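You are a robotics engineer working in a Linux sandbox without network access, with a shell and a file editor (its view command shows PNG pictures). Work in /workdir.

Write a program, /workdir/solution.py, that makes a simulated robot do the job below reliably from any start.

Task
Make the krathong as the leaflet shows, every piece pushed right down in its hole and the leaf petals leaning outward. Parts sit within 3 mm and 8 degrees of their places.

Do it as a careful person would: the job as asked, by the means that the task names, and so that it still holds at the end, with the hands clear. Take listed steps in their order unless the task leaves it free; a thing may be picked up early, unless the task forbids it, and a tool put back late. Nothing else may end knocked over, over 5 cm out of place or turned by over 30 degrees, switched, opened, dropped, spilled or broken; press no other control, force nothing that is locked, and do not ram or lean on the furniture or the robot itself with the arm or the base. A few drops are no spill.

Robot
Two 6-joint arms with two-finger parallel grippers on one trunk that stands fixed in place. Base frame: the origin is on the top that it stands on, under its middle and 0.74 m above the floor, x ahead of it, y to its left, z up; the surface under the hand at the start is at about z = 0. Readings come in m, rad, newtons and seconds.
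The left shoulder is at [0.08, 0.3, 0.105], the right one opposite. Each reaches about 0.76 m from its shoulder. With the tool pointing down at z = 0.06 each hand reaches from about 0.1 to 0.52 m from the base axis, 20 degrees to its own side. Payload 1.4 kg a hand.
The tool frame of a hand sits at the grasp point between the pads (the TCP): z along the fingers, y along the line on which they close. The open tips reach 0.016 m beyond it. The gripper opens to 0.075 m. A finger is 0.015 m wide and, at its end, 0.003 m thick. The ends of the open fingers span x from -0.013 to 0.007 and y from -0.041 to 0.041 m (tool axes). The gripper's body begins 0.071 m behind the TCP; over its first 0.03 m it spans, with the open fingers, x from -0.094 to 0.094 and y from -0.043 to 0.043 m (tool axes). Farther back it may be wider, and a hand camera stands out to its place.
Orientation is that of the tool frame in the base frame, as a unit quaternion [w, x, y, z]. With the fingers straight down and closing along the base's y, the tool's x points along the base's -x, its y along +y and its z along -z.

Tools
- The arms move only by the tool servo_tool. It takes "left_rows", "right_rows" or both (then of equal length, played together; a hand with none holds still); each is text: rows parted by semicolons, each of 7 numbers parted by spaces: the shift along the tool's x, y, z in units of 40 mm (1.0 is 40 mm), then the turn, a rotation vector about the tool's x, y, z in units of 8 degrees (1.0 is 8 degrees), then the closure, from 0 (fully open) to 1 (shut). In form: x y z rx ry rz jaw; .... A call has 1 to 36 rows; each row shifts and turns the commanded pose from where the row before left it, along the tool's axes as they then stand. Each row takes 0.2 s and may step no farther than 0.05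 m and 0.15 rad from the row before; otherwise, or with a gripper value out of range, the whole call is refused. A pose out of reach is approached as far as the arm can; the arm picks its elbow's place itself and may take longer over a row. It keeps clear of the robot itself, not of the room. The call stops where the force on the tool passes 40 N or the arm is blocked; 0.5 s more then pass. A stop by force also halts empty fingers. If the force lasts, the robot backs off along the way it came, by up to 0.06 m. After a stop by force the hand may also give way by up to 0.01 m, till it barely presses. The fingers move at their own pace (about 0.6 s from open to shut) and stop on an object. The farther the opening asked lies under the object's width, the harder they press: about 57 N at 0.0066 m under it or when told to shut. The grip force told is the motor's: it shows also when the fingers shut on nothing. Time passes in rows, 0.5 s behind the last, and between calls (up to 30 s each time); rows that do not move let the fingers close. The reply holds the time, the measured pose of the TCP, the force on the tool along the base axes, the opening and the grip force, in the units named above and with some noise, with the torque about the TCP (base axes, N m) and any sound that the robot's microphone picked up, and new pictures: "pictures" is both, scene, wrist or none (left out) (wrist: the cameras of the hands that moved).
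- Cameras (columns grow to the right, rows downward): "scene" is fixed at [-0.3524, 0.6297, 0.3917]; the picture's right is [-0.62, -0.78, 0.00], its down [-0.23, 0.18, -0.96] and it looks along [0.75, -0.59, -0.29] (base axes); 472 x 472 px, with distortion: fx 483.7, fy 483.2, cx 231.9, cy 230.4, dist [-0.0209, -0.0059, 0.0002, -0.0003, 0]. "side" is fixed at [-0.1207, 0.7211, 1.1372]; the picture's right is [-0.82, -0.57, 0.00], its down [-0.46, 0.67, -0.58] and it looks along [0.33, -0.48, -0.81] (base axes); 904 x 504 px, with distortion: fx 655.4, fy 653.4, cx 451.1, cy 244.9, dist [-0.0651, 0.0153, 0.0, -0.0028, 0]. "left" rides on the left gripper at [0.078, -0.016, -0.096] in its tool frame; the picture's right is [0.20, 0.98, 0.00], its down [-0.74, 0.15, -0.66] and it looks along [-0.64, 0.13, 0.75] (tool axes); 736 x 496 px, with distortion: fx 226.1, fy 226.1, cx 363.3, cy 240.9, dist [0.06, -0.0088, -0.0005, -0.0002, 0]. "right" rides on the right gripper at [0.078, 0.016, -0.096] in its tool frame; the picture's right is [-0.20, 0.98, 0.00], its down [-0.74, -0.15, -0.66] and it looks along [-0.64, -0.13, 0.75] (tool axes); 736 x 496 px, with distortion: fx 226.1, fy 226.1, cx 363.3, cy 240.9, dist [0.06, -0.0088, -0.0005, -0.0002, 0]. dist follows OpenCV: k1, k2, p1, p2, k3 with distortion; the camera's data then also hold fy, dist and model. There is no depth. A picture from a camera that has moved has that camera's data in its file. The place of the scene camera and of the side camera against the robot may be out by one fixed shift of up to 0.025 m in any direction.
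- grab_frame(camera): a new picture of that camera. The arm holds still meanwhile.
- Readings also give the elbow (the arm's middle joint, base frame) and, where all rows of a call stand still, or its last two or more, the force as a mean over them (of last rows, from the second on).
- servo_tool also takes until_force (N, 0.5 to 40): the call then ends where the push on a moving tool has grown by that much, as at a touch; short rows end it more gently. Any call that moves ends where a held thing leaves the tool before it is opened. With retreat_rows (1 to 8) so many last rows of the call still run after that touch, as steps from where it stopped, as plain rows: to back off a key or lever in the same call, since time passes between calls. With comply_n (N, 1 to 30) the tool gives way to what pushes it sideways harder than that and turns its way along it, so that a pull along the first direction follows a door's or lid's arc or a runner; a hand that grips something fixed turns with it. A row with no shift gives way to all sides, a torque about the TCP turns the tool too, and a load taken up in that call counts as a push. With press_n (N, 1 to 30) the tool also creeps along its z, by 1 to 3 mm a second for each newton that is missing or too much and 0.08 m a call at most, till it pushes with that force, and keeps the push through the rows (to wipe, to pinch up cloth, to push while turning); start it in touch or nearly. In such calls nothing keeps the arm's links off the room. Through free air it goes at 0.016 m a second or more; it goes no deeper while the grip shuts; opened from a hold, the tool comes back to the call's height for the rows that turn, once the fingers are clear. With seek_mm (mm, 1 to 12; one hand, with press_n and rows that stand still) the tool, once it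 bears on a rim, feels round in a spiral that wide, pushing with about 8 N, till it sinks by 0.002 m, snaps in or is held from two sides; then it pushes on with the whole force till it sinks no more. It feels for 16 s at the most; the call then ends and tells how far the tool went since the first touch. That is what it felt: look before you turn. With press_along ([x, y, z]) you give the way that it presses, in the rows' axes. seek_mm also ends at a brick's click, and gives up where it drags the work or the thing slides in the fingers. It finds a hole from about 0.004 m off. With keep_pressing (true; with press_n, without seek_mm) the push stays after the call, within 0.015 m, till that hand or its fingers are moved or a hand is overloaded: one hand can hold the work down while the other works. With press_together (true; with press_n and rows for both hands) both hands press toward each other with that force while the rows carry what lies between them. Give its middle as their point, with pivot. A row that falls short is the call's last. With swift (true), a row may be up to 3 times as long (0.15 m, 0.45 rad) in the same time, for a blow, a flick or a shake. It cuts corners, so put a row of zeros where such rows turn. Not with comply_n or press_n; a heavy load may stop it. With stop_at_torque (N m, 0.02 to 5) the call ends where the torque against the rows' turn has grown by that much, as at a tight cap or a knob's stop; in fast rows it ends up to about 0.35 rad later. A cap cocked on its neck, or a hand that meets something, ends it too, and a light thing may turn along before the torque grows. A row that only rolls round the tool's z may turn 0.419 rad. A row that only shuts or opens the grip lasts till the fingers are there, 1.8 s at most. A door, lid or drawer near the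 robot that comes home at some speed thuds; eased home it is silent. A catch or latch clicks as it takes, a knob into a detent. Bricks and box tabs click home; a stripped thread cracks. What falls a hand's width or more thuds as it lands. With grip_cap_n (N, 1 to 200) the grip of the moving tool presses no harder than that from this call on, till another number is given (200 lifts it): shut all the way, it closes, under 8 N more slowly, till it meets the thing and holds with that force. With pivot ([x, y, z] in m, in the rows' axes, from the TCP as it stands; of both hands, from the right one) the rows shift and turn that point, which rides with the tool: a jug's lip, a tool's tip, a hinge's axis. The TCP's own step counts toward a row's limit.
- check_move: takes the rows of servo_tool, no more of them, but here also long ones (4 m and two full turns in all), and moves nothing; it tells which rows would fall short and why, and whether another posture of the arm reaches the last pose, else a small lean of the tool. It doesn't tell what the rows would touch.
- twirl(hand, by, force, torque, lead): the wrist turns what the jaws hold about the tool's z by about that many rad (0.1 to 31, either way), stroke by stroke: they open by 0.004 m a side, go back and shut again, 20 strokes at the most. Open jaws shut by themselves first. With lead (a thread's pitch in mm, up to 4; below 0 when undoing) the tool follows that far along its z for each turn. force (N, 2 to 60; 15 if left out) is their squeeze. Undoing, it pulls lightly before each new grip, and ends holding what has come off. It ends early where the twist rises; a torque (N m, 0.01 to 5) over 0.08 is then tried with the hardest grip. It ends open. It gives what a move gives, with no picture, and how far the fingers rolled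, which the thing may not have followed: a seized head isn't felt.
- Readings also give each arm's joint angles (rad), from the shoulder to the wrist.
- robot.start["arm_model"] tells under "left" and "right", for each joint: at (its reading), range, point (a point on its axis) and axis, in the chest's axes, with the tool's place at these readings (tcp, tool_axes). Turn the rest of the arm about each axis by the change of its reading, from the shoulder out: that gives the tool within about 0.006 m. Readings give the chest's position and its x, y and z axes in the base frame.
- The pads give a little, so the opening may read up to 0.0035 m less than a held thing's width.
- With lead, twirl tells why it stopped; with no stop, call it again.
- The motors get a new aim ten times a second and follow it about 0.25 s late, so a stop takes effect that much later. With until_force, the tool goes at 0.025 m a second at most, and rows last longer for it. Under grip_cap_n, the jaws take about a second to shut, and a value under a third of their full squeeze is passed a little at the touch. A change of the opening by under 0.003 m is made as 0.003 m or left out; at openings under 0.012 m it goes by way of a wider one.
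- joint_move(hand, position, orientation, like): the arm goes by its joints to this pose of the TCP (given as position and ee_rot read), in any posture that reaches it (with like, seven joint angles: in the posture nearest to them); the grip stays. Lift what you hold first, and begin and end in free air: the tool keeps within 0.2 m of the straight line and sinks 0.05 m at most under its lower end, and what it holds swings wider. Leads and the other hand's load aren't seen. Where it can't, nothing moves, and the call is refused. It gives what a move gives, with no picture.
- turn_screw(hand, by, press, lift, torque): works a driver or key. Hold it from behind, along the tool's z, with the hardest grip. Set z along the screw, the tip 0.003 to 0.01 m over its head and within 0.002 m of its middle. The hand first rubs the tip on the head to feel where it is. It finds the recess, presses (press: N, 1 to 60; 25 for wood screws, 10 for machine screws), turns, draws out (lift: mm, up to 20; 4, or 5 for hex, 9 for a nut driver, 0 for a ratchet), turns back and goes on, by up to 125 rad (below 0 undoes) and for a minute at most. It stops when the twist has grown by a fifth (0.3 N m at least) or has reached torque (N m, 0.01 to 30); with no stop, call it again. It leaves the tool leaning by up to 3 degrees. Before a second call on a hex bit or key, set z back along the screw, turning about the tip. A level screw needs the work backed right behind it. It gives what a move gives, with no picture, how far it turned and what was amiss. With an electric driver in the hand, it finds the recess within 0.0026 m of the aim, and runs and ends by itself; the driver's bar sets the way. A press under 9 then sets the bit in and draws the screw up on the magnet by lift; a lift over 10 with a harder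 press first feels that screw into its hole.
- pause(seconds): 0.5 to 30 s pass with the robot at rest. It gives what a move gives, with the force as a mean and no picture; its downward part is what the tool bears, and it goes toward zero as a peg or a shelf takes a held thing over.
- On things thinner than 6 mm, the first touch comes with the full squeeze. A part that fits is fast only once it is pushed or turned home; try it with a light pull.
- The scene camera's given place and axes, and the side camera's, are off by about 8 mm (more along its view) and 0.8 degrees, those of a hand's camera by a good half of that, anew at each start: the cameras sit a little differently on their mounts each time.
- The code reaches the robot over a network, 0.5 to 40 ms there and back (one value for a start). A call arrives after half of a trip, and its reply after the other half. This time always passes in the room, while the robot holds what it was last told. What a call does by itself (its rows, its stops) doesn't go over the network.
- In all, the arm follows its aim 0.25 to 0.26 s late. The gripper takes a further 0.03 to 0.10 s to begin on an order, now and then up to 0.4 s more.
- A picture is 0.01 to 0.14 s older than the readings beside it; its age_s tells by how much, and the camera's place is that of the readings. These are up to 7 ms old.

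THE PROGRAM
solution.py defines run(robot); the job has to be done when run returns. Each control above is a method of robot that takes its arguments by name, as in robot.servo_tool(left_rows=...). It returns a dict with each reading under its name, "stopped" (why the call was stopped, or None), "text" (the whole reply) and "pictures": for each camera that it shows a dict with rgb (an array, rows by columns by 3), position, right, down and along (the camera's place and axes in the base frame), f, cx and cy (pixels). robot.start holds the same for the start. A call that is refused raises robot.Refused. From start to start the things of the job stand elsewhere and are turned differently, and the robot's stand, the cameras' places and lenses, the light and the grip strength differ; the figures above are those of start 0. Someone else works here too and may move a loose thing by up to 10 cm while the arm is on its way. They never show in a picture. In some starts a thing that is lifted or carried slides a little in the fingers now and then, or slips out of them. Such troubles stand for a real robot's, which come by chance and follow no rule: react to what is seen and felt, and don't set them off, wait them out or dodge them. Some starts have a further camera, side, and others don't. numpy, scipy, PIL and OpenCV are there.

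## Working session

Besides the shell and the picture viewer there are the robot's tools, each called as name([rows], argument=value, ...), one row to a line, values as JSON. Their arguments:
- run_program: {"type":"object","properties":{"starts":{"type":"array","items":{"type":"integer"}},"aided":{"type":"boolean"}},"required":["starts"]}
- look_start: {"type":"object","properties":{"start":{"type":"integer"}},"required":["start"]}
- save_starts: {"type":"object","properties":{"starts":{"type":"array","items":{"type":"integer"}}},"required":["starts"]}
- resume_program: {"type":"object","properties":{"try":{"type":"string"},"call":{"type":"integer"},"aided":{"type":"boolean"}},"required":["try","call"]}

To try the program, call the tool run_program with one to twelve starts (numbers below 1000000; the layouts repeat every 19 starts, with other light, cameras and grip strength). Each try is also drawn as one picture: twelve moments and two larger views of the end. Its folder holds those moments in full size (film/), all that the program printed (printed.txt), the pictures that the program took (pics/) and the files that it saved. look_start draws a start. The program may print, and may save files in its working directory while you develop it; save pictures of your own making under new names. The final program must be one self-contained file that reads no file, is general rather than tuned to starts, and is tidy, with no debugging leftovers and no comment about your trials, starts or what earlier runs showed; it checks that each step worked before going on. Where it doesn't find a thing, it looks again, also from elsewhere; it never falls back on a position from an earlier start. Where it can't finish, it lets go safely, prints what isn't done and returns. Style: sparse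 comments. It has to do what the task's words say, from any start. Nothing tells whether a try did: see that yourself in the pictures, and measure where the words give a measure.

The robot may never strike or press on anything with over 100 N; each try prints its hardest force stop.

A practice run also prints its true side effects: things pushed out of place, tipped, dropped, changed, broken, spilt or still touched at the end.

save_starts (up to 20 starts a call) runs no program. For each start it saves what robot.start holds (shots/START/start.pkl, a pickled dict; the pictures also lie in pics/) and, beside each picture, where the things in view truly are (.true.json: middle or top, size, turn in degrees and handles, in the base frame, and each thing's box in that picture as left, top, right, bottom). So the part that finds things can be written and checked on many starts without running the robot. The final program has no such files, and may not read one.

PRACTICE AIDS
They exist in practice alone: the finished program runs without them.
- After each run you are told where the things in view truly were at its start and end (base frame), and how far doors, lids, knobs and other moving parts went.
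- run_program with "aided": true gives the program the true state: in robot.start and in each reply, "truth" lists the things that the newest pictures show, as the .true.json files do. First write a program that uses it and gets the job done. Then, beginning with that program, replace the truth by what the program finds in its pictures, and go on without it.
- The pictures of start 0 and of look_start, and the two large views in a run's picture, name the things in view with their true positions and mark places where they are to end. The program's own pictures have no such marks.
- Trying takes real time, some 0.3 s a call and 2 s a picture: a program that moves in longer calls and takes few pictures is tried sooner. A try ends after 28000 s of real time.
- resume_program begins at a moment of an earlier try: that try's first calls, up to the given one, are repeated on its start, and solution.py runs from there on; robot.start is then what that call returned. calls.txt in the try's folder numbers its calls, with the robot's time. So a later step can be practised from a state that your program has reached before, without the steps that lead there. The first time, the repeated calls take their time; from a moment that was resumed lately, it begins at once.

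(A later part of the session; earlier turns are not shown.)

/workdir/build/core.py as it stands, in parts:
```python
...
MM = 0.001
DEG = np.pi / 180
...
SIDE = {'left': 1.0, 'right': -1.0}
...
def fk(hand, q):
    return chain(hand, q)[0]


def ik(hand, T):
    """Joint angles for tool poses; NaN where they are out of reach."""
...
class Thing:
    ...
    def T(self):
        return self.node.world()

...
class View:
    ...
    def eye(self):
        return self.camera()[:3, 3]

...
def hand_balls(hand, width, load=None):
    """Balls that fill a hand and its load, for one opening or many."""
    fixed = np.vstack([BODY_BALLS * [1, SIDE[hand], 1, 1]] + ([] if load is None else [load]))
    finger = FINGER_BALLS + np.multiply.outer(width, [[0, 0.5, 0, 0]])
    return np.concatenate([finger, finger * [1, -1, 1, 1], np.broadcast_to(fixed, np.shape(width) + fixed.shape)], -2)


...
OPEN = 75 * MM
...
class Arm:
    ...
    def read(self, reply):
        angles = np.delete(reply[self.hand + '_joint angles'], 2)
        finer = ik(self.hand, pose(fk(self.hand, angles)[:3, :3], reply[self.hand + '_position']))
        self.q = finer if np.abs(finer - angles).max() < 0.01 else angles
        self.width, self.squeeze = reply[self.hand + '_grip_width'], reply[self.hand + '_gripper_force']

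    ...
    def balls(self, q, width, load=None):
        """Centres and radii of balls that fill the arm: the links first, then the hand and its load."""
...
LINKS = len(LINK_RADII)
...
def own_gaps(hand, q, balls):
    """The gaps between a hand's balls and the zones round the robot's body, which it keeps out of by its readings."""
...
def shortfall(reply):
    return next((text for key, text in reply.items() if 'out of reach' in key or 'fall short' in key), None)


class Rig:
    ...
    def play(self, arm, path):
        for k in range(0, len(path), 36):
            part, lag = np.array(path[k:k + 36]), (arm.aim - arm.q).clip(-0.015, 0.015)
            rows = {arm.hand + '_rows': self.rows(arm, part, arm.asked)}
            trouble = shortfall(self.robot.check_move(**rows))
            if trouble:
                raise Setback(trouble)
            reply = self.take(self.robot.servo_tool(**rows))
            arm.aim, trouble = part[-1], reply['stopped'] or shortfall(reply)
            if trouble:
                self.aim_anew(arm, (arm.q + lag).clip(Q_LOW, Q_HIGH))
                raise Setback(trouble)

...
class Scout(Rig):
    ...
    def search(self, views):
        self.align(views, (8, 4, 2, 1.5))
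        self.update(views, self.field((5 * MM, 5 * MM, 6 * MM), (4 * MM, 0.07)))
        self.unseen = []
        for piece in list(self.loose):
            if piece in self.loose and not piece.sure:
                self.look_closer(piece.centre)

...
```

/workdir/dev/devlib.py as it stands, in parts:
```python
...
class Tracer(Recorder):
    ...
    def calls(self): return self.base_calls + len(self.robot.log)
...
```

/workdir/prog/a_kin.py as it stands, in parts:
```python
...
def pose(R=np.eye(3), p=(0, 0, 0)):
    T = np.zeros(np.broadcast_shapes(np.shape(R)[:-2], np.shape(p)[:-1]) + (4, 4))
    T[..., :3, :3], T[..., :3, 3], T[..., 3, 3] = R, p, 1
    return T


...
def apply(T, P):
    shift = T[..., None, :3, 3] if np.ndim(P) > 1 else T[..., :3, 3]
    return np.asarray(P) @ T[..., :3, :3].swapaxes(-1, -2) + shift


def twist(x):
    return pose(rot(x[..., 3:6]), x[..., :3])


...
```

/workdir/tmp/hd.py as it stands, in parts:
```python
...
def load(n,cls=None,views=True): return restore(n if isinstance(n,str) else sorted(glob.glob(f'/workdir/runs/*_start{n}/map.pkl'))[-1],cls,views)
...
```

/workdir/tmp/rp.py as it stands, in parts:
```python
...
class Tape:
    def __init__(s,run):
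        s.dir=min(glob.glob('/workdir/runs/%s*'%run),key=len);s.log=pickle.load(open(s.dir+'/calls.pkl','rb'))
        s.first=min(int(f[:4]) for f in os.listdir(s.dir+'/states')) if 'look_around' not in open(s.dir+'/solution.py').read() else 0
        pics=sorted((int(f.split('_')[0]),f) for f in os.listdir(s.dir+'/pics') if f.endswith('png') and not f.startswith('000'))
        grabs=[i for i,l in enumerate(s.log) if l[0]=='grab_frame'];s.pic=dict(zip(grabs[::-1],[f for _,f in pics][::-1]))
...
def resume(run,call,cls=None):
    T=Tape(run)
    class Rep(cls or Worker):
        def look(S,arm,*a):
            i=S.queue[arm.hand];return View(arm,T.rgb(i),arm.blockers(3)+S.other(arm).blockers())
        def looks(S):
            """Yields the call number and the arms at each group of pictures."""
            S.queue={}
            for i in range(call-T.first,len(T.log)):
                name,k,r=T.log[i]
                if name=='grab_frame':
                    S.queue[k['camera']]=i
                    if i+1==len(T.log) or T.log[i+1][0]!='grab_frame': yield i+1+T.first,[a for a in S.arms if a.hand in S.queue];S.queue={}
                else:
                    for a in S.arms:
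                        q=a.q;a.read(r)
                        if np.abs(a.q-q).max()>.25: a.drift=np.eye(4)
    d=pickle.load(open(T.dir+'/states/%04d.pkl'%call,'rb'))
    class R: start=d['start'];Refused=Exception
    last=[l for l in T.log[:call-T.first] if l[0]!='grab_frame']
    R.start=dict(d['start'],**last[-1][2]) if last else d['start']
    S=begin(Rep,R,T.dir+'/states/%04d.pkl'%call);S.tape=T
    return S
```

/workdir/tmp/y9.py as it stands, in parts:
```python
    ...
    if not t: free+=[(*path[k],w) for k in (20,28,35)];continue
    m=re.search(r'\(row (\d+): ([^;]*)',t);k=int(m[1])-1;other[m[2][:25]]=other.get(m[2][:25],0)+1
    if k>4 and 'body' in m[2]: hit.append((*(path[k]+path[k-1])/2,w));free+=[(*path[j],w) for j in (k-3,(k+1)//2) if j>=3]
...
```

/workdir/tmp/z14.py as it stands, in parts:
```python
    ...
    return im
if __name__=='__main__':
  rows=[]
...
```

```bash
cd /workdir && sed -n 136,443p prog/h_plan.py
```

```text
def pushing(kind, T, swing, R, parts):
    """Poses of the other hand, in the holding one's frame, as its tips come near, swing the piece and draw back.

    That hand follows half of the swing; it is turned like R where the piece has no lean.
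    """
    spots, ahead = (apply(swung(kind, T, swing * each), GRIPS[kind].lever) for each in (parts, parts + 0.01))
    R = turn(EY, (swing * parts - lean(T)) / 2) @ R[..., None, :, :]
    ways = unit(ahead - spots)
    arc = pose(R, spots - 6 * MM * ways - R @ NOSE)
    near, off = shifted(arc[..., :1, :, :], -10 * MM * ways[0]), shifted(arc[..., -1:, :, :], -4 * MM * ways[-1])
    return np.concatenate([backed(near, 30 * MM), near, arc, off, backed(off, HOVER)], -3)


@functools.lru_cache(None)
def piece_balls(kind):
    balls = []
    for solid in piece_shape(kind).solids:
        P = lattice(solid.points.min(0), solid.points.max(0), MM)
        inside = -solid.distance(P)
        while (inside > 0).any():
            k = inside.argmax()
            balls.append([*P[k], inside[k] + MM])
            inside[norm(P - P[k]) < inside[k] + 6 * MM] = 0
    return np.array(balls)


def load_of(kind, T):
    balls = piece_balls(kind)
    return np.c_[apply(T, balls[:, :3]), balls[:, 3]]


class Planner(Scout):
    """Chooses grasps, holes, and places to lay a piece down for a better grasp."""

    def __init__(self, robot):
        super().__init__(robot)
        self.failed = []

    def load(self, arm):
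        return load_of(arm.held.kind, arm.held.node.T) if arm.held else None

    def free_holes(self, kind):
        return [k for k, (name, _) in enumerate(HOLES) if name == kind and k not in self.seated]

    def hole(self, k):
        return self.base.T @ HOLES[k][1]

    def in_hole(self, piece):
        tip = apply(piece.T, -14 * MM * EZ)[None]
        return piece.T[2, 2] > 0.9 and any(holder.distance(tip)[0] < -2 * MM for holder in self.holders())

    def rate(self, arm, T, width, things, rise=None, limit=HOPELESS):
        """What it costs to stand at these tool poses, to come and go along the fingers, and to rise so far."""
        shape, T = T.shape[:-2], T.reshape(-1, 4, 4)
        stands = [(T, 0.03, 1), (backed(T, 0.012), -0.02, 0.3), (backed(T, HOVER), -0.14, 0.3)]
        stands += [] if rise is None else [(shifted(T, rise), 0.01, 0.3)]
        cost, postures, width = np.zeros(len(T)), [], np.broadcast_to(width, shape).ravel()
        for poses, least, weight in stands:
            postures.append(arm.joints(poses))
            cost += strain(postures[-1], least) * (0.4 + 0.6 * weight)
        for q, (_, _, weight) in zip(postures, stands):
            k = cost < limit
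            if k.any():
                cost[k] += crowding(self.room(arm, q[k].clip(Q_LOW, Q_HIGH), width[k], things, each=True), weight)
        for old in self.failed:
            far, wide = gap(T, old)
            cost += 1.5 * np.exp(-far / 0.03 - wide / 0.4)
        return np.where(cost < limit, cost, np.inf).reshape(shape)

    def rate_setting(self, arm, kind, G, k, limit=3.5):
        """The cost of setting a piece in a hole, for each of these grasps and each turn about its axis."""
        balls = load_of(kind, self.hole(k))
        cost = self.rate(arm, self.hole(k) @ spins(kind) @ G[:, None], GRIPS[kind].slack,
                         self.obstacles(self.seated.get(k)), (DEPTH + 12 * MM) * EZ, limit)
        covered = gaps(balls[:, :3], balls[:, 3], self.loose).min() < -MM
        blind = unit(apply(G, arm.mount()[:3, 3]) - TIP)[:, 2] > 0.75
        return cost + (2 * (1 + G[:, 2, 2]) + 0.4 * blind + DETOUR * covered)[:, None]

    def outlook(self, kind):
        """For each arm and square grasp, the cost of setting; and how much each free hole is needed for other pieces."""
        (G, cost), holes = grasps(kind), self.free_holes(kind)
        leans, faces = lean(inv(G)), G[:, 0, 1] > 0
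        swings = np.abs(leans[:, None] - leans)
        uprighting = np.where((faces[:, None] == faces) & (np.abs(leans[:, None]) < 150 * DEG),
                              UPRIGHTING + (swings / (95 * DEG)) ** 4, np.inf)
        tables = {}
        for arm in self.arms:
            direct = np.transpose([self.rate_setting(arm, kind, G, k).min(1) + 0.5 * cost for k in holes])
            tables[arm] = np.minimum(direct, (uprighting[..., None] + direct).min(1))
        demand = np.zeros(len(holes))
        for piece in self.loose:
            if piece.kind == kind == 'petal':
                usable = from_above(piece.T[:3, :3], G)
                reaches = np.any([tables[arm][usable & (slack(arm.joints(piece.T @ G)) > 0.05)].min(0, initial=9) < DETOUR
                                  for arm in self.arms], 0)
                demand += reaches / max(reaches.sum(), 1)
        return SimpleNamespace(holes=holes, demand=2 * demand,
                               costs={arm: (table + 2 * demand).min(1) for arm, table in tables.items()})

    def onward(self, kind, arm, outlook):
        """What is still to pay once the arm has a piece, for each square grasp."""
        awkward = np.min([grasps(kind)[0][:, :3, 2] @ R[2] for R in RESTS[kind]], 0) + 0.75
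        return np.minimum(outlook.costs[arm], outlook.demand.min() + DETOUR + 6 * awkward.clip(0))

    def plan_pick(self, piece, arm, outlook, rounds, near=None, but=None):
        """The best way for this arm to take the piece: square grasps first, then small changes to them."""
        kind, others = piece.kind, self.obstacles(but or piece)
        grip, square, onward = GRIPS[kind], grasps(kind)[0], self.onward(kind, arm, outlook)
        rise = (DEPTH + 3 * MM) * piece.T[:3, 2] if self.in_hole(piece) else None
        weights = np.array([1, 1, 1, 20])

        def judge(T, width):
            cost = self.rate(arm, T, width, others, rise, 90)
            k = np.flatnonzero(np.isfinite(cost))
            G = squared(kind, inv(piece.T) @ T[k])
            cost[k] += grasp_cost(kind, G, width[k]) if len(k) else 0
            total = cost.copy()
            total[k] += onward[cdist((G * weights).reshape(-1, 16), (square * weights).reshape(-1, 16)).argmin(1)]
            return cost, total

        if near:
            T, width = (piece.T @ near.G)[None], np.array([near.width])
        else:
            skews = turn(EZ, DEG * np.array([0, -18, 18] * (kind == 'petal') or [0]))
            turns = spins(kind) @ pose(p=grip.middle) @ pose(skews) @ pose(p=-grip.middle)
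            T = (piece.T @ turns[:, None] @ square).reshape(-1, 4, 4)
            T = T[T[:, 2, 2] < -0.3]
            width = np.full(len(T), grip.wide)
        cost, total = judge(T, width)
        for scale in np.geomspace(0.6 if near else 1.5, 0.25, rounds):
            best = np.argsort(total)[:24]
            k = np.repeat(best[np.isfinite(total[best])], 16)
            if not len(k):
                break
            moves = scale * RNG.normal(size=(len(k), 6)) * np.repeat([1.5 * MM, 7 * DEG], 3) * (RNG.random((len(k), 6)) < 0.6)
            moves[::16] = 0
            T = T[k] @ pose(p=PAD) @ twist(moves) @ pose(p=-PAD)
            width = (width[k] + moves[:, 1] * RNG.normal(0, 2, len(k))).clip(grip.slack, grip.wide + 8 * MM)
            cost, total = judge(T, width)
            keep = total.reshape(-1, 16).argmin(1) + np.arange(0, len(k), 16)
            T, width, cost, total = T[keep], width[keep], cost[keep], total[keep]
        k = total.argmin()
        lifted = load_of(kind, shifted(piece.T, 8 * MM * EZ))
        covered = gaps(lifted[:, :3], lifted[:, 3], [other for other in self.loose if other is not piece]).min() < -MM
        ease = 0.7 * (kind == 'petal' and rise is not None)
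        return SimpleNamespace(piece=piece, arm=arm, G=inv(piece.T) @ T[k], width=width[k], outlook=outlook, risk=cost[k],
                               onward=np.nan_to_num(total[k]) - cost[k], cost=total[k] + ease + 3 * covered + 3 * (not piece.sure))

    def choose(self, pieces, outlook):
        """The cheapest way to take one of these pieces; None if there is no safe one."""
        rough = [self.plan_pick(piece, arm, outlook, 0) for piece in pieces for arm in self.arms]
        best = None
        for plan in sorted((plan for plan in rough if np.isfinite(plan.cost)), key=lambda plan: plan.cost):
            if best and (plan.cost - 0.9 * plan.risk > best.cost or best.risk < 2.2):
                continue
            plan = self.plan_pick(plan.piece, plan.arm, outlook, 4 if plan.risk < 2 else 12)
            if plan.risk < HOPELESS and (not best or plan.cost < best.cost):
                best = plan
        return best

    def rate_shoves(self, piece, arm, shoves, most):
        """The costs of shoves, the tool's paths and the piece's last poses; only the likeliest are rated in full."""
        kind, things, grip = piece.kind, self.obstacles(piece), GRIPS[piece.kind]
        forks, (face, bend, length, aside, pitch, roll, sink) = shoves[:, :3], shoves[:, 3:].T
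        ways = polar(heading(piece.T[:, 2]) + np.pi * (forks[:, 1] > 0.03) + bend)
        across = np.cross(EZ, ways)
        contact = apply(piece.T, np.c_[0 * bend, forks[:, :2]])
        spots = (contact + aside[:, None] * across)[:, None] + np.outer(length, np.linspace(0, 1, 7))[..., None] * ways[:, None]
        places = (pose(turn(EZ, bend), spots.swapaxes(0, 1)) @ pose(p=-contact) @ piece.T).swapaxes(0, 1)
        R = turn(across, pitch) @ turn(ways, roll) @ frame(-EZ, face[:, None] * ways)
        tips = np.concatenate([spots[:, :1] - 8 * MM * ways[:, None], spots[:, 2::2]], 1) - sink[:, None, None] * EZ
        paths = pose(R[:, None], tips - (R @ PAD)[:, None])
        # The piece must not run into anything, and ends within reach with room beside it.
        rims, beside = (np.vstack([grip.line[::5] + s * (grip.width / 2 + more) * EX for s in (-1, 1)]) for more in (0, 8 * MM))
        rims = np.vstack([rims, TIP, piece.shape.solids[-1].centre])
        sunk = (clearance(apply(piece.T, rims), things).clip(None, 0) - clearance(apply(places[:, 1:], rims), things)).max((1, 2))
        free = clearance(apply(places[:, -1], beside) + 8 * MM * EZ, things).min(1)
        far = np.min([norm(apply(places[:, -1], piece.shape.hull.centre) - foot(hand)) for hand in SIDE], 0)
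        cost = (beyond(sunk - 2 * MM) / 3 + 3 * np.exp(-free.clip(0) / (4 * MM)) + 60 * (np.abs(far - 0.3) - 0.16).clip(0)
                + 8 * length + 2 * np.exp(-sink / (2 * MM)) + (aside / (5 * MM)) ** 2
                + (bend / (25 * DEG)) ** 2 + (roll / (15 * DEG)) ** 2 + (pitch / (60 * DEG)) ** 2)
        k = np.argsort(cost + strain(arm.joints(paths)).max(1) + 4 * RNG.random(len(cost)))[:most]
        total = np.full(len(cost), np.inf)
        total[k] = (cost[k] + self.rate(arm, paths[k], forks[k, 2:], things, limit=200).max(1)
                    + beyond(MM - ball_gaps(hand_balls(arm.hand, forks[k, 2]), paths[k, 0], piece).min(1)))
        return total, paths, places[:, -1]

    def plan_shove(self, piece, outlook):
        """A straight shove that takes a lying piece to where the fingers have room; None if there is no such."""
        kind, options, count = piece.kind, [], 8000
        if kind not in FORKS or abs(piece.T[2, 2]) > 0.7:
            return None
        # The bend from the piece's axis, the length, the offset aside, the tool's pitch and roll, and how deep its tips go.
        low, high = np.array([(-0.6, 0.02, -3 * MM, -1.1, -0.4, 0), (0.6, 0.2, 3 * MM, 1.1, 0.4, 7 * MM)])
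        for arm in self.arms:
            shoves = np.c_[RNG.choice(FORKS[kind], count), RNG.choice([-1, 1], count), RNG.uniform(low, high, (count, 6))]
            cost, paths, places = self.rate_shoves(piece, arm, shoves, 400)
            for scale in np.geomspace(0.15, 0.04, 6):
                shoves = np.repeat(shoves[np.argsort(cost)[:16]], 12, 0)
                moves = scale * (high - low) * RNG.normal(size=(len(shoves), 6)) * (np.arange(len(shoves)) % 12 > 0)[:, None]
                shoves[:, 4:] = (shoves[:, 4:] + moves).clip(low, high)
                cost, paths, places = self.rate_shoves(piece, arm, shoves, len(shoves))
                cost[cost > np.repeat(cost.reshape(-1, 12).min(1), 12)] = np.inf
            options += [SimpleNamespace(piece=piece, arm=arm, path=paths[k], width=shoves[k, 2], end=places[k], cost=cost[k])
                        for k in np.flatnonzero(cost < 14)]
        options = sorted(options, key=lambda plan: plan.cost)[:10]
        for plan in options:
            moved = Piece(kind, plan.end)
            plan.cost += min(12, *(self.plan_pick(moved, arm, outlook, 0, but=piece).risk for arm in self.arms))
        return min((plan for plan in options if plan.cost < 20), key=lambda plan: plan.cost, default=None)

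    def plan_setting(self, arm, outlook, T):
        """For each of these poses of the held piece in the fingers, the cost of the best hole, that hole, and the turn."""
        kind = arm.held.kind
        cost = np.stack([self.rate_setting(arm, kind, inv(T), k, 5.5) + demand
                         for k, demand in zip(outlook.holes, outlook.demand)], 1)
        best = [np.unravel_index(each.argmin(), each.shape) for each in cost]
        return [SimpleNamespace(cost=each[n, m], hole=outlook.holes[n], spin=spins(kind)[m]) for each, (n, m) in zip(cost, best)]

    def rate_pushes(self, arm, swing):
        """Ways to turn the other hand for a push on the held piece, and their costs."""
        kind, T, parts = arm.held.kind, arm.held.node.T, np.linspace(0, 1, 3)
        way = np.diff(apply(swung(kind, T, swing * parts[::2]), GRIPS[kind].lever), axis=0)
        fork, askew = GRIPS[kind].fork, RNG.normal(0, 0.7, (600, 3))
        R = frame(unit(way) + askew, RNG.normal(size=(600, 3)))
        if fork:
            # Two tips side by side keep a blade from twisting.
            fingers = unit(way) + askew * [1, 0, 1]
            R = frame(fingers, np.cross(EY, fingers) * RNG.choice([-1, 1], (600, 1)) + RNG.normal(0, 0.07, (600, 3)))[:80]
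        cost = (1 - R[:, :, 2] @ unit(way[0])) + 0.6 * (not fork) * (1 - np.abs(R[:, 1, 0]))
        R = turn(EY, (lean(T) - swing / 2) / 2) @ R
        path, pusher = pushing(kind, T, swing, R, parts), hand_balls(self.other(arm).hand, fork)
        holder = hand_balls(arm.hand, arm.width)
        shank = pusher[norm((pusher[:, :3] - NOSE)[:, ::2]) > 9 * MM]
        for n, part in zip((4, 2, 3, 1, 0, 6), (1, 0, 0.5, 0, 0, 1)):
            k = np.flatnonzero(cost < 5)
            hands = ball_gaps(pusher, path[k, n], Balls(holder[:, :3], holder[:, 3])).min(1)
            free = ball_gaps(shank, path[k, n], Thing(arm.held.shape, swung(kind, T, swing * part))).min(1)
            cost[k] += 6 * np.exp(-hands.clip(0) / (3 * MM)) + beyond(3 * MM - hands) + beyond(MM - free)
        k = np.argsort(cost)[:min(40, (cost < 4).sum())]
        return R[k], path[k][:, [0, 2, 4, 6]], cost[k]

    def plan_meeting(self, arm, swing):
        """Where the hands meet, low over the table, so that the other one can swing the held piece."""
        helper, things, fork, count = self.other(arm), self.obstacles(), GRIPS[arm.held.kind].fork, 8000
        R, paths, costs = self.rate_pushes(arm, swing)
        if not len(R):
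            return None
        spots = RNG.uniform((0.15, -0.35, 0.08), (0.5, 0.35, 0.3), (count, 3))
        pitch, yaw, roll = RNG.uniform([-0.6, -1.3, -2], [2, 1.3, 2], (count, 3)).T
        T = pose(turn(EZ, heading(spots - foot(arm.hand))) @ turn(EY, pitch) @ turn(EZ, yaw) @ turn(EX, roll) @ TOOL_AT_REST, spots)
        q = arm.joints(T)
        over_base = np.exp(-(norm((spots - self.base.T[:3, 3])[:, :2]) / 0.15) ** 6)
        by_foot = np.exp(-(np.min([norm((spots - foot(hand))[:, :2]) for hand in SIDE], 0) / 0.15) ** 6)
        cost = strain(q, 0.1) + 8 * spots[:, 2] + 2 * (over_base + by_foot)
        k = np.argsort(cost)[:1500]
        k = k[self.room(arm, np.nan_to_num(q[k]), arm.width, things, self.load(arm)) > 2 * ROOM][:600]
        others = helper.joints(T[k, None, None] @ paths)
        cost = cost[k, None] + costs + strain(others, 0.08).max(-1)
        n, m = np.arange(len(k)), (cost + RNG.random(cost.shape)).argmin(1)
        q, others, cost = q[k], others[n, m].clip(Q_LOW, Q_HIGH), cost[n, m]
        for n in np.argsort(cost)[:(cost < 10).sum()]:
            (a, ra), (b, rb) = arm.balls(q[n][None], arm.width), helper.balls(others[n], fork)
            apart = np.min([cdist(a[0], each) for each in b], 0) - ra[:, None] - rb
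            if min(apart[:LINKS].min(), apart[:, :LINKS].min()) > 25 * MM and self.room(helper, others[n], fork, things).min() > 2 * ROOM:
                return SimpleNamespace(q=q[n], R=R[m[n]], swing=swing, cost=cost[n])
        return None

    def plan_upright(self, arm, outlook, limit):
        """How to swing the held piece in the fingers, so that setting it costs less than the limit; None if there is no way."""
        kind, T = arm.held.kind, arm.held.node.T
        swings = lean(T) - DEG * np.arange(-48, 49, 8)
        ends = swung(kind, T, swings)
        setting = np.array([plan.cost for plan in self.plan_setting(arm, outlook, ends)]) + 2 * frailty(kind, ends)
        cost = 0.6 * setting + 0.4 * ndimage.maximum_filter1d(setting, 3).clip(None, setting + 4) + 0.4 * np.abs(swings)
        for k in np.argsort(cost)[:5]:
            for most in (100 * DEG, 50 * DEG) if setting[k] + UPRIGHTING < limit and abs(swings[k]) > 6 * DEG else ():
                plan = self.plan_meeting(arm, swings[k].clip(-most, most))
                if plan:
                    return plan
        return None

    def plan_rest(self, arm, outlook):
        """A tool pose at which to lay the held piece on a free part of the table, where it is best taken again."""
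        kind, count, things = arm.held.kind, 12000, self.obstacles()
        shape, G = piece_shape(kind), grasps(kind)[0]
        spots = RNG.uniform((0.13, -0.5, 0.01), (0.52, 0.5, 0.01), (count, 3))
        free = np.min([thing.distance(spots) for thing in things], 0) - shape.hull.radius
        spots, free = spots[free > 0], free[free > 0]
        rests = turn(EZ, RNG.uniform(-np.pi, np.pi, len(spots))) @ RESTS[kind][RNG.integers(2, size=len(spots))]
        errors = RNG.normal(0, 1, (len(spots), 3)) * RNG.random((len(spots), 1)) * DEG * np.array([22, 0, 14])

        def lying(R):
            heights = -(R[:, 2] @ shape.points.T).min(1, keepdims=True)
            return pose(R, (spots - R @ shape.hull.centre) * [1, 1, 0] + heights * EZ)

        T = shifted(lying(rests @ rot(errors)), MM * EZ) @ inv(arm.held.node.T)
        cost = (norm(errors) / (18 * DEG)) ** 2 + 3 * np.exp(-free / 0.02) + strain(arm.joints(T)) + 9 * (T[:, 2, 2] > -0.55)
        places, best = lying(rests), (np.inf, None)
        for k in np.argsort(cost + RNG.random(len(cost)))[:80]:
            total = cost[k] + self.rate(arm, T[k], GRIPS[kind].wide, things)
            if total < best[0]:
                usable = from_above(rests[k], G)
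                again = [self.rate(each, places[k] @ G[usable], GRIPS[kind].wide, things)
                         + np.minimum(outlook.costs[each][usable], DETOUR) for each in self.arms]
                best = min(best, (total + min(np.min(again), 2 * DETOUR), T[k]), key=lambda option: option[0])
        return best[1]
```

```bash
cd /workdir && cat tmp/hd.py | head -30; grep -n "def hand_balls" -A32 prog/*.py | cut -d- -f3-; ls tmp/*.py | tr '\n' ' '; ls dev; grep -ln "own_gaps\|check_move" tmp/*.py dev/*.py
```

```text
import sys,pickle,time,glob;sys.path[:0]=['/workdir/build','/workdir/tmp','/workdir/dev']
from core import *;from devlib import *;from truth import start_truth
from mont import mont
def load(n,cls=None,views=True): return restore(n if isinstance(n,str) else sorted(glob.glob(f'/workdir/runs/*_start{n}/map.pkl'))[-1],cls,views)
def ortho(views,z,x0,x1,y0,y1,step):
    X,Y=np.meshgrid(np.arange(x1,x0,-step),np.arange(y1,y0,-step),indexing='ij');P=np.stack([X,Y,0*X+z],-1).reshape(-1,3)
    st=[]
    for v in views:
        ok=v.sees(P)&(norm(P-v.eye())<.6);c=np.full((len(P),3),np.nan,np.float32);c[ok]=v.colour(v.pixel(P[ok]));st.append(c)
    import warnings;warnings.simplefilter('ignore')
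    return np.nan_to_num(np.nanmedian(st,0)).reshape(X.shape+(3,)).clip(0,255).astype(np.uint8)[...,::-1].copy()
def draw(view,things,scale=1,gamma=.7,reach=2):
    im=cv2.resize((255*((view.rgb*view.arm.gains)/255.).clip(0,1)**gamma).astype(np.uint8)[...,::-1],None,fx=scale,fy=scale,interpolation=cv2.INTER_CUBIC)
    for t in things:
        m=match(view,t,things,reach)
        if m is None: continue
        for u,w,e in zip((view.pixel(apply(t.T,m.P))+.5)*scale-.5,m.weight,m.miss): cv2.circle(im,(int(u[0]*16),int(u[1]*16)),14,(255,255,0) if w>.3 and abs(e)<1.2 else (0,0,255),-1,cv2.LINE_AA,4)
    return im
def crop(view,things,t,half=.06,n=300,gamma=.7):
    C=view.camera();d=np.asarray(t)-C[:3,3];R=frame(d,np.cross(d,EZ+[1e-3,0,0]));g=np.linspace(-half,half,n);X_,Y_=np.meshgrid(g,g)
    W=np.asarray(t)+X_[...,None]*R[:,0]+Y_[...,None]*R[:,1]
    im=cv2.remap(np.ascontiguousarray((view.rgb*view.arm.gains)[...,::-1]).astype(np.float32),view.pixel(W).astype(np.float32),None,cv2.INTER_CUBIC)
    im=(255*(im.clip(0,255)/255.)**gamma).astype(np.uint8);ff=norm(d)*(n-1)/2/half
    for tg in things:
        m=match(view,tg,things,2)
        if m is None: continue
        p=(apply(tg.T,m.P)-C[:3,3])@R;uv=p[:,:2]/p[:,2:]*ff+(n-1)/2
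        for u,w,e in zip(uv,m.weight,m.miss):
            if np.abs(u).max()<3000: cv2.circle(im,(int(round(u[0]*16)),int(round(u[1]*16))),16,(255,255,0) if w>.3 and abs(e)<1.2 else (0,0,255),-1,cv2.LINE_AA,4)
    return im
prog/c_model.py:41:def hand_balls(hand, width, load=None):
    """Balls that fill a hand and its load, for one opening or many."""
    fixed = np.vstack([BODY_BALLS * [1, SIDE[hand], 1, 1]] + ([] if load is None else [load]))
    finger = FINGER_BALLS + np.multiply.outer(width, [[0, 0.5, 0, 0]])
    return np.concatenate([finger, finger * [1, -1, 1, 1], np.broadcast_to(fixed, np.shape(width) + fixed.shape)], -2)


BASE_TOP, BASE_RADIUS, BASE_COLOUR = 40 * MM, 92 * MM, (150, 148, 112)


def circle_of(kind, radius, count, start=0.0):
    angles = start + 2 * np.pi * np.arange(count) / count
    return [(kind, pose(turn(EZ, a - np.pi / 2), radius * polar(a))) for a in angles]


# A hole's frame lies in the base's top, with its y pointing outward.
HOLES = (circle_of('marigold', 49 * MM, 3, np.pi / 3) + circle_of('amaranth', 54 * MM, 3)
         + circle_of('petal', 81 * MM, 9) + circle_of('candle', 0, 1) + circle_of('incense', 27 * MM, 3))
MOUTHS = {'marigold': ring(3.5 * MM, n=10), 'amaranth': ring(2.85 * MM, n=8), 'candle': ring(6.25 * MM),
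          'incense': ring(2.15 * MM, n=8),
          'petal': MM * np.array([[10.25, -2.35, 0], [10.25, 2.35, 0], [-10.25, 2.35, 0], [-10.25, -2.35, 0]])}


@functools.lru_cache(None)
def base_shape(filled=()):
    marks = [(apply(T, MOUTHS[kind]), EZ, 'dark') for k, (kind, T) in enumerate(HOLES) if k not in filled]
    return Shape([Solid(lathe([(BASE_RADIUS, -BASE_TOP), (BASE_RADIUS, 0)], 36))], marks)


def mirrored(half):
    half = np.array(half, float)
    return np.vstack([half, half[::-1] * [-1, 1, 1]])

tmp/c1.py tmp/c2.py tmp/dg.py tmp/fake.py tmp/fits.py tmp/fz.py tmp/g1.py tmp/hd.py tmp/kin.py tmp/lay.py tmp/li.py tmp/mont.py tmp/petfit.py tmp/r1.py tmp/rp.py tmp/sim.py tmp/t1.py tmp/t10.py tmp/t11.py tmp/t12.py tmp/t13.py tmp/t14.py tmp/t15.py tmp/t16.py tmp/t17.py tmp/t18.py tmp/t19.py tmp/t2.py tmp/t20.py tmp/t21.py tmp/t22.py tmp/t23.py tmp/t24.py tmp/t25.py tmp/t26.py tmp/t27.py tmp/t28.py tmp/t3.py tmp/t30.py tmp/t31.py tmp/t4.py tmp/t5.py tmp/t6.py tmp/t7.py tmp/t8.py tmp/t9.py tmp/t_balls.py tmp/t_base.py tmp/t_cal.py tmp/t_cal2.py tmp/t_fr.py tmp/t_kin.py tmp/t_probe.py tmp/t_r.py tmp/tri.py tmp/tri2.py tmp/tri3.py tmp/truth.py tmp/u1.py tmp/util.py tmp/v0.py tmp/v1.py tmp/v2.py tmp/v4.py tmp/v5.py tmp/v9.py tmp/w1.py tmp/w2.py tmp/w3.py tmp/w4.py tmp/w5.py tmp/w6.py tmp/x1.py tmp/x2.py tmp/x3.py tmp/x4.py tmp/y1.py tmp/y2.py tmp/y3.py tmp/y4.py tmp/y5.py tmp/y6.py tmp/y7.py tmp/y8.py tmp/y9.py tmp/ya.py tmp/yb.py tmp/yc.py tmp/yd.py tmp/z1.py tmp/z10.py tmp/z11.py tmp/z12.py tmp/z13.py tmp/z14.py tmp/z15.py tmp/z16.py tmp/z17.py tmp/z18.py tmp/z2.py tmp/z3.py tmp/z4.py tmp/z5.py tmp/z6.py tmp/z7.py tmp/z8.py tmp/z9.py bar.py
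closings.py
creep.py
devlib.py
fine.py
full.py
grips.py
guard.py
light.py
slow.py
survey.py
work.py
tmp/z9.py
dev/guard.py
```

```bash
cd /workdir && for s in 25 26 27 30; do echo == $s; python3 tmp/dg.py 046_start$s | grep -- '!!\|lay down\|shove\|suspect\|look again' | cut -c1-520; done
```

```text
== 25
 |396 pick ama [ 0.45 -0.09 0.02] t1 R l-21 r0.4 c1.0 |420 cl False s34.4/0.1 s31.6/0.0 s34.4/0.1 s31.6/0.1 s22.0/7.2 s35.7/0.1 s32.5/0.1 s35.7/0.1 s32.5/0.1 s0.0/21.3 |421 !! the fingers missed the ama < pick |437 closer [(can, 0.80, 0), (ama, 0.70, 89)]
 |737 pick pet [0.4 0.16 0.02] t47 L l18 r0.4 c3.1 |740 !! the pet is not where it was < pick refit |756 closer [(pet, 0.74, 48)]
 |1569 pick inc [ 0.44 -0.34 0.07] t3 R l-32 r0.1 c0.5 |1582 cl False s0.0/4.2 |1583 !! the fingers missed the inc < pick |1595 closer [(inc, 0.69, 0), (inc, 0.61, 4), (inc, 0.47, 1)]
== 26
 |701 pick pet [0.49 0.16 0.02] t55 L l11 r0.7 c3.8 |713 !! the pet is not where it was < pick refit |727 closer [(pet, 0.88, 107), (pet, 0.62, 106), (pet, 0.80, 77), (pet, 0.66, 83), (pet, 0.79, 54)]
 |844 pick pet [0.49 0.16 0.02] t54 L l24 r1.2 c4.9 |854 !! the pet is not where it was < pick refit |873 closer [(pet, 0.88, 107), (pet, 0.62, 106), (pet, 0.80, 77), (pet, 0.66, 83), (pet, 0.72, 54)]
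 |1522 pick pet [0.53 0.26 0.01] t83 L l-98 r3.4 c8.7 |1534 !! the pet is not where it was < pick refit |1553 closer [(pet, 0.67, 79)]
 |1554 pick pet [0.53 0.26 0. ] t79 L l-91 r3.3 c8.5 |1578 cl s56.0/0.0 s52.0/0.1 s43.0/9.5 s55.3/0.1 s42.5/5.4 s55.0/0.0 s42.8/7.6 s55.3/0.0 s43.5/10.7 s42.0/2.8 |1582 upright pet L l-88 swing -64 c2.6 at [0.47 0.1 0.16] |1636 lean now -25 hold 6.3 |1637 set pet in 13 L l-25 |1669 ++ 13 pet |1674 shove [0.4 0.21 0.02] L to [0.41 0.2 ] c15.9 |1723 closer [(pet, 0.77, 107)] |1724 shove [0.4 0.23 0.02] L to [0.41 0.39] c3.1 |1775 closer [(pet, 0.79, 116)]
== 27
 |163 pick mar [ 0.17 -0.43 0.02] t0 R l-13 r0.2 c0.4 |178 cl s47.2/0.0 s35.3/0.9 s35.3/0.4 |182 set mar in 1 R l-10 |186 !! row 32, 33, 34, 35, 36 (row 32: the arm would meet the other arm; short by 0.012 m and 0.017 rad; another p |188 set mar in 0 R l-6 |233 ++ 0 mar
 |1592 pick pet [0.5 0.15 0.02] t104 L l129 r1.7 c7.7 |1623 cl s54.7/0.0 s51.8/0.0 s44.6/4.2 s44.3/1.5 |1627 lay down pet L |1653 closer [(pet, 0.69, 106)]
 |1654 pick pet [0.15 0.12 0.01] t106 R l-113 r1.3 c6.1 |1659 gone 1 sh0.13/111 |1659 !! the base or a rack has been moved < pick refit fix
 |1660 look again |1714 missing {mar: 0, ama: 0, pet: 0, can: 0, inc: 0}
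== 30
 |519 pick ama [ 0.25 -0.33 0.02] t87 R l55 r0.9 c3.0 |537 cl s35.5/0.1 s32.5/0.1 s35.5/0.1 s32.5/0.1 s22.6/1.6 s22.6/1.3 |541 upright ama R l56 swing 88 c1.8 at [0.25 0.18 0.1 ] |594 lean now 54 hold 7.7 |595 upright ama R l54 swing 70 c1.7 at [0.36 0.07 0.13] |641 !! the ama has left the fingers < upright check_hold |666 closer [(pet, 0.91, 0), (pet, 0.83, 79), (ama, 0.59, 158)]
 |667 pick ama [ 0.35 -0.01 0.02] t158 L l-138 r0.8 c4.2 |679 !! the ama is not where it was < pick refit |693 closer [(pet, 0.83, 79), (ama, 0.70, 86)]
 |1313 pick pet [0.41 0.35 0.01] t76 L l77 r1.1 c6.9 |1333 cl s54.5/0.1 s51.5/0.1 s54.5/0.0 s51.5/0.1 s42.8/4.7 s55.3/0.2 s42.0/2.9 s41.6/2.6 |1337 upright pet L l77 swing 85 c2.2 at [0.36 0.08 0.22] |1376 lean now -13 hold 6.7 |1377 set pet in 10 L l-13 |1411 ++ 10 pet |1416 shove [0.12 0.24 0. ] L to [0.11 0.13] c5.1 |1463 closer [(pet, 0.79, 79), (pet, 0.76, 77)]
 |1464 pick pet [0.11 0.16 0. ] t77 R l-101 r0.7 c5.9 |1490 cl s55.5/0.1 s52.4/0.1 s55.5/0.1 s52.4/0.0 s43.9/1.4 s43.9/1.5 |1494 upright pet R l-101 swing -77 c2.0 at [0.17 0.1 0.13] |1529 lean now -17 hold 3.6 |1530 set pet in 12 R l-17 |1567 ++ 12 pet |1574 shove [0.17 0.25 0.01] L to [0.16 0.11] c3.5 |1575 !! row 33 (row 33: the arm would meet the robots body; short by 0.003 m and 0.035 rad; no clear posture reache |1576 shove [0.17 0.25 0.01] L to [0.15 0.2 ] c3.2 |1585 !! row 5 (row 5: the arm would meet the r
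 |1634 pick pet [0.16 0.34 0.01] t77 L l-100 r4.3 c10.0 |1651 cl s55.1/0.2 s47.9/4.1 s47.9/3.6 |1655 upright pet L l-125 swing -100 c2.4 at [0.33 0.1 0.2 ] |1732 lean now -28 hold 6.6 |1733 set pet in 14 L l-28 |1744 !! the pet has turned in the fingers < set_in lowest |1746 lay down pet L |1746 !! no place to lay the pet down < lay_down |1748 lay down pet L |1782 closer [(pet, 0.66, 106)]
```

```bash
cd /workdir && cat dev/guard.py tmp/z9.py | cut -c1-260; sed -n 1,40p prog/c_model.py; ls runs/*/guard* 2>/dev/null
```

```text
from devlib import *
from core import *
from scipy.spatial.transform import Rotation as Rot
def run(robot):
    S=Rig(robot);arm=S.left;out=[];t0=time.time()
    # joint_move as a way to set the command
    def lag(tag):
        T=fk('left',arm.q);A=fk('left',arm.aim);print(tag,np.round(1e3*(T[:3,3]-A[:3,3]),1),np.round(1e3*(arm.q-arm.aim)))
    S.obstacles=lambda:STAND+[block((.1,-.7,0),(.7,.7,.12))]
    S.slide(arm,arm.tool(S.raised(arm,arm.q,.1)))
    for k in range(3):
        S.travel(arm,PARK);S.slide(arm,arm.tool(PARK),shake=.8);lag('park')
        goal=PARK+[0,0,0,0,0,0]+RNG.normal(0,.02,6)*(k==2);T=fk('left',goal);t=S.robot.pause(seconds=.5)['time_s']
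        r=robot.joint_move(hand='left',position=list(T[:3,3]),orientation=list(np.roll(Rot.from_matrix(T[:3,:3]).as_quat(),1)),like=list(np.insert(goal,2,0)))
        arm.read(r);arm.aim=goal;lag('jm %.1f s'%(r['time_s']-t));S.slide(arm,arm.tool(goal),shake=.8);lag('shaken')
        S.travel(arm,np.array([1.2,.3,1.2,.9,1.2,1.]));S.slide(arm,arm.tool(arm.aim),shake=.8);lag('far')
    print(r['text'][-300:])
    S.travel(arm,np.array([0,-.2,1.7,.9,1.57,0]))
    def mine(q):
        c,rad=arm.balls(q,.05);hand=c[:,LINKS:]
        own=[rod_distance(hand,foot(s),foot(s)+[.01,0,SHOULDER_Z])-.05 for s in SIDE]+[rod_distance(hand,c[:,:1],c[:,6:7])-.045]
        g=np.min([t.distance(c[:,2:].reshape(-1,3)).reshape(len(q),-1)-rad[2:] for t in STAND[:2]],0).min(1)
        return np.minimum((np.min(own,0)-rad[LINKS:]).min(1),g),(hand[...,2]-rad[LINKS:]).min(1)
    Q=RNG.uniform([-2.2,-1.4,1.2,-.8,.3,-2],[2.3,1.0,3.0,1.5,2.85,2],(40000,6));g,low=np.concatenate([np.array(mine(Q[k:k+1000])) for k in range(0,len(Q),1000)],1)
    w=chain('left',Q)[1][:,4]-foot('left');ok=(low>0)&((w*polar(-Q[:,0])).sum(1)>.05)&(fk('left',Q)[:,2,2]<0.1)
    B=Q[ok&(g<0)&(g>-.025)];A=Q[ok&(g>.045)&(g<.09)];print(len(A),len(B))
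    for n in range(900):
        b=B[RNG.integers(len(B))];a=A[np.argsort(np.abs(A-b)@LEVERS)[RNG.integers(3)]];width=RNG.choice([0,.025,.05,.075])
        first=np.array([arm.aim+(a-arm.aim)*s for s in (.25,.5,.75)])
        path=np.vstack([first,a+(b-a)*np.linspace(0,1,33)[:,None]])
        try: r=robot.check_move(left_rows=S.rows(arm,path,width))
        except robot.Refused as e: print(e);continue
        out.append((path,width,{k:v for k,v in r.items() if k not in ('text','pictures')}))
        if n<3: print(str(out[-1][2])[:400])
    pickle.dump(out,open('guard.pkl','wb'));print(time.time()-t0)
from hd import *
import core,warnings,inspect,textwrap;warnings.simplefilter('ignore')
S=load(18,Planner,False);p=min(S.loose,key=lambda p:norm(p.centre[:2]-(.14,.31)));S.loose=[];O=S.outlook('petal');S.loose=[p]
for a in S.arms:
    b=S.plan_pick(p,a,O,12);T=p.T@b.G;q=a.joints(T);r=S.room(a,q[None],b.width,S.obstacles(p),each=True)[0];own=own_gaps(a.hand,q[None],hand_balls(a.hand,b.width))[0]
    print(a.hand,'risk %.1f'%b.risk,'z',T[:3,2].round(2),'x',T[:3,0].round(2),'q',q,'grasp %.1f'%grasp_cost('petal',b.G[None],b.width)[0],'rate %.1f'%S.rate(a,T,b.width,S.obstacles(p),limit=99),'room %.1f own %.1f'%(r.min()*1e3,own.min()*1e3),hand_balls(a.hand
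src=textwrap.dedent(inspect.getsource(Planner.plan_shove)).replace("    k = np.repeat(np.argsort(cost)[:150], 30)","    k=np.argsort(cost)[:150];print('piece cost',np.sort(cost)[[0,20,149]],'apex share',(forks[k,1]>.03).mean(),'len',length[k].mean(),[cost[(for
exec(src,core.__dict__);print(core.plan_shove(S,p,O))

# ---------------------------------------------------------------- the gripper and the things of the job

# Cuts through a finger: z, x of its back, and y of its inner and outer face beyond half the opening.
FINGER = MM * np.array([[16, -4, 0, 3], [13, -8, 0, 3.5], [1, -17, 0.5, 5.5], [-8, -24, 1, 7.5], [-20, -33, 1.6, 11],
                        [-38, -53, 2.6, 17], [-54, -82, 3.5, 24], [-61, -94, 4, 24], [-70, -94, 4, 24]])
FINGER_FRONT = 6.5 * MM


@functools.lru_cache(None)
def gripper_at(half):
    solids = [Solid(box((-0.094, -0.045, -0.085), (0.005, 0.045, -0.07)))]
    for s in (-1, 1):
        for cuts in (FINGER[:4], FINGER[3:6], FINGER[5:]):
            solids.append(Solid([[x, s * (half + y), z] for z, back, *faces in cuts
                                 for x in (back, FINGER_FRONT) for y in faces]))
    return Shape(solids)


def gripper(width):
    return gripper_at(round(width / 2, 4))


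def finger_balls():
    balls, z = [], FINGER[0, 0] - 1.6 * MM
    while z > FINGER[-1, 0]:
        back, inner, outer = (np.interp(-z, -FINGER[:, 0], FINGER[:, k]) for k in (1, 2, 3))
        r = (outer - inner) / 2
        xs = np.linspace(back + r, FINGER_FRONT - r, int((FINGER_FRONT - back - 2 * r) / (1.5 * r + MM)) + 2)
        balls += [[x, inner + r, z, r + 0.05 * max(0, 5 * MM - z)] for x in xs]
        z -= 1.4 * r + 0.7 * MM
    return np.array(balls)


FINGER_BALLS = finger_balls()
BODY_BALLS = MM * np.array([[x, y, -79, 13] for x in range(-86, 0, 16) for y in range(-36, 37, 18)]
                           + [[-44, 0, z, 35] for z in range(-112, -180, -22)]
                           + [[x, -x / 5, -118, 10] for x in range(-5, 70, 12)] + [[88, -18, -110, 24]])


runs/022_start0/guard.pkl
runs/023_start0/guard.pkl
runs/039_start2/guard.pkl
```

```bash
cd /workdir/tmp && cat > k1.py <<'E'
from hd import *
import re,os
def plays(run):
    """(call, hand, joint path, width, reply, other q) of each check_move of a run"""
    d='/workdir/runs/'+run;L=pickle.load(open(d+'/calls.pkl','rb'));st={int(f[:4]):f for f in os.listdir(d+'/states')};aim=None;q={};S=None
    for n,(name,k,r) in enumerate(L):
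        if n in st: s=pickle.load(open(d+'/states/'+st[n],'rb'));aim={h:fk(h,s['aim'][h]) for h in SIDE}
        for h in SIDE:
            if h+'_joint angles' in r: q[h]=np.delete(r[h+'_joint angles'],2)
        if aim is None: continue
        if name=='joint_move': aim[k['hand']]=pose(Rotation.from_quat(np.roll(k['orientation'],-1)).as_matrix(),k['position'])
        if name in('check_move','servo_tool'):
            h='left' if 'left_rows' in k else 'right';R=np.array([x.split() for x in k[h+'_rows'].split(';')],float);T=[aim[h]]
            for x in R: T.append(T[-1]@twist(x[:6]*np.repeat([40*MM,8*DEG],3)))
            if name=='servo_tool': aim[h]=T[-1]
            else: yield n+1,h,ik(h,np.array(T[1:])),(1-R[0,6])*OPEN,shortfall(r),q['right' if h=='left' else 'left']
if __name__=='__main__':
  for run in sys.argv[1:]:
    okmin=[]
    for n,h,Q,w,why,qo in plays(run):
        B=hand_balls(h,w);g=own_gaps(h,Q,B)
        if not why: okmin.append(g.min());continue
        row=int(re.search(r'row (\d+):',why)[1])-1;b=g[row].argmin();P=apply(fk(h,Q[row]),B[:,:3]);o='right' if h=='left' else 'left'
        a=Arm.__new__(Arm);a.error=np.zeros(22);a.drift=np.eye(4);a.hand=o;co,ro=a.balls(qo[None],OPEN);a.hand=h;c,rr=a.balls(Q[row][None],w);D=cdist(c[0],co[0])-rr[:,None]-ro;i,j=np.unravel_index(D.argmin(),D.shape)
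        print(run[-2:],n,h,'w%.0f'%(w*1e3),why[why.index('meet')+5:][:34],'| own %.1f ball'%(g[row].min()*1e3),(B[b]*1e3).round().astype(int),'at',(P[b]*1e3).round().astype(int),'| other %.0f'%(D.min()*1e3),i-LINKS,j,qo.round(1)[:3],'q',Q[row])
    print('ok mins',np.sort(okmin)[:12]*1e3)
E
python3 k1.py 046_start21 046_start23 046_start27 046_start30
```

```text
21 1122 right w56 the other arm; short by 0.003 m an | own 14.0 ball [-28  34 -20   6] at [113 244  66] | other -20 62 0 [ 0.  -0.2  0.9] q [ 1.34  0.78  1.19  0.59  1.22 -0.52]
21 1215 right w60 the other arm; short by 0.007 m an | own 19.2 ball [-28  36 -20   6] at [119 238  67] | other -23 62 0 [-0.  -0.2  0.9] q [ 1.36  0.85  1.    0.82  1.34 -0.52]
21 1315 left w59 the robot's body; short by 0.003 m | own 5.2 ball [ -4 -43 -59  13] at [116 236  91] | other 391 130 0 [-0.  -0.3  1.6] q [ 0.63 -0.59  2.59  1.02  1.42 -0.76]
21 1323 right w57 the other arm; short by 0.003 m an | own 28.6 ball [-24  34 -14   5] at [126 240  69] | other -15 62 0 [-0.  -0.2  0.9] q [ 1.35  0.89  0.89  0.9   1.3  -0.67]
21 1330 left w58 the robot's body; short by 0.003 m | own 5.1 ball [  88  -18 -110   24] at [125 308 153] | other 350 -1 0 [-0.  -0.3  1.6] q [ 0.87 -0.34  2.49  1.09  1.59 -0.56]
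ok mins [ 2.58  2.82  4.19  4.76  9.42 12.46 12.47 12.55 13.08 13.18 13.8  14.59]
23 1347 left w58 the robot's body; short by 0.003 m | own 7.3 ball [  88  -18 -110   24] at [ 73 364 164] | other 465 -12 6 [-0.1 -0.2  2.1] q [-0.34 -0.32  2.47  1.17  1.56 -0.58]
23 1425 left w60 the robot's body; short by 0.006 m | own 3.0 ball [ -4 -44 -59  13] at [144 305 105] | other 466 130 18 [-0.1 -0.2  2.1] q [-0.2  -0.49  2.51  1.13  1.59 -0.58]
23 1555 left w58 the robot's body; short by 0.003 m | own 6.2 ball [  88  -18 -110   24] at [ 82 358 169] | other 177 -5 86 [ 1.2 -0.3  2.1] q [-0.14 -0.34  2.47  1.17  1.65 -0.52]
23 1561 left w56 the robot's body; short by 0.004 m | own 4.1 ball [ -4 -42 -59  13] at [142 321 106] | other 194 -14 80 [ 1.2 -0.3  2.1] q [-0.47 -0.41  2.49  1.16  1.47 -0.67]
ok mins [ 6.95  7.71  7.77  9.15  9.8   9.93  9.94 10.22 10.27 10.28 10.31 10.6 ]
27 186 left w75 the other arm; short by 0.012 m an | own 21.7 ball [-86 -36 -79  13] at [ -2 -67 434] | other 31 3 7 [ 0.6 -0.1  2. ] q [ 1.5  -0.05  1.46  0.41  1.12 -0.93]
ok mins [12.41 13.28 13.92 15.29 15.32 15.97 16.62 17.34 17.42 19.82 20.45 21.27]
30 1575 left w28 the robot's body; short by 0.003 m | own 22.4 ball [ -4 -28 -59  13] at [157 301 133] | other 229 140 195 [0.6 0.  1.8] q [ 0.24 -0.64  2.44  1.26  1.47 -1.38]
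30 1585 left w28 the robot's body; short by 0.005 m | own -0.2 ball [ -6  36 -79  13] at [139 297 114] | other 212 177 195 [0.6 0.  1.8] q [-0.09 -0.67  2.6   1.1   1.72  1.23]
ok mins [0.43 1.65 1.82 2.35 3.29 3.31 3.43 3.94 4.42 4.57 5.9  7.2 ]
```

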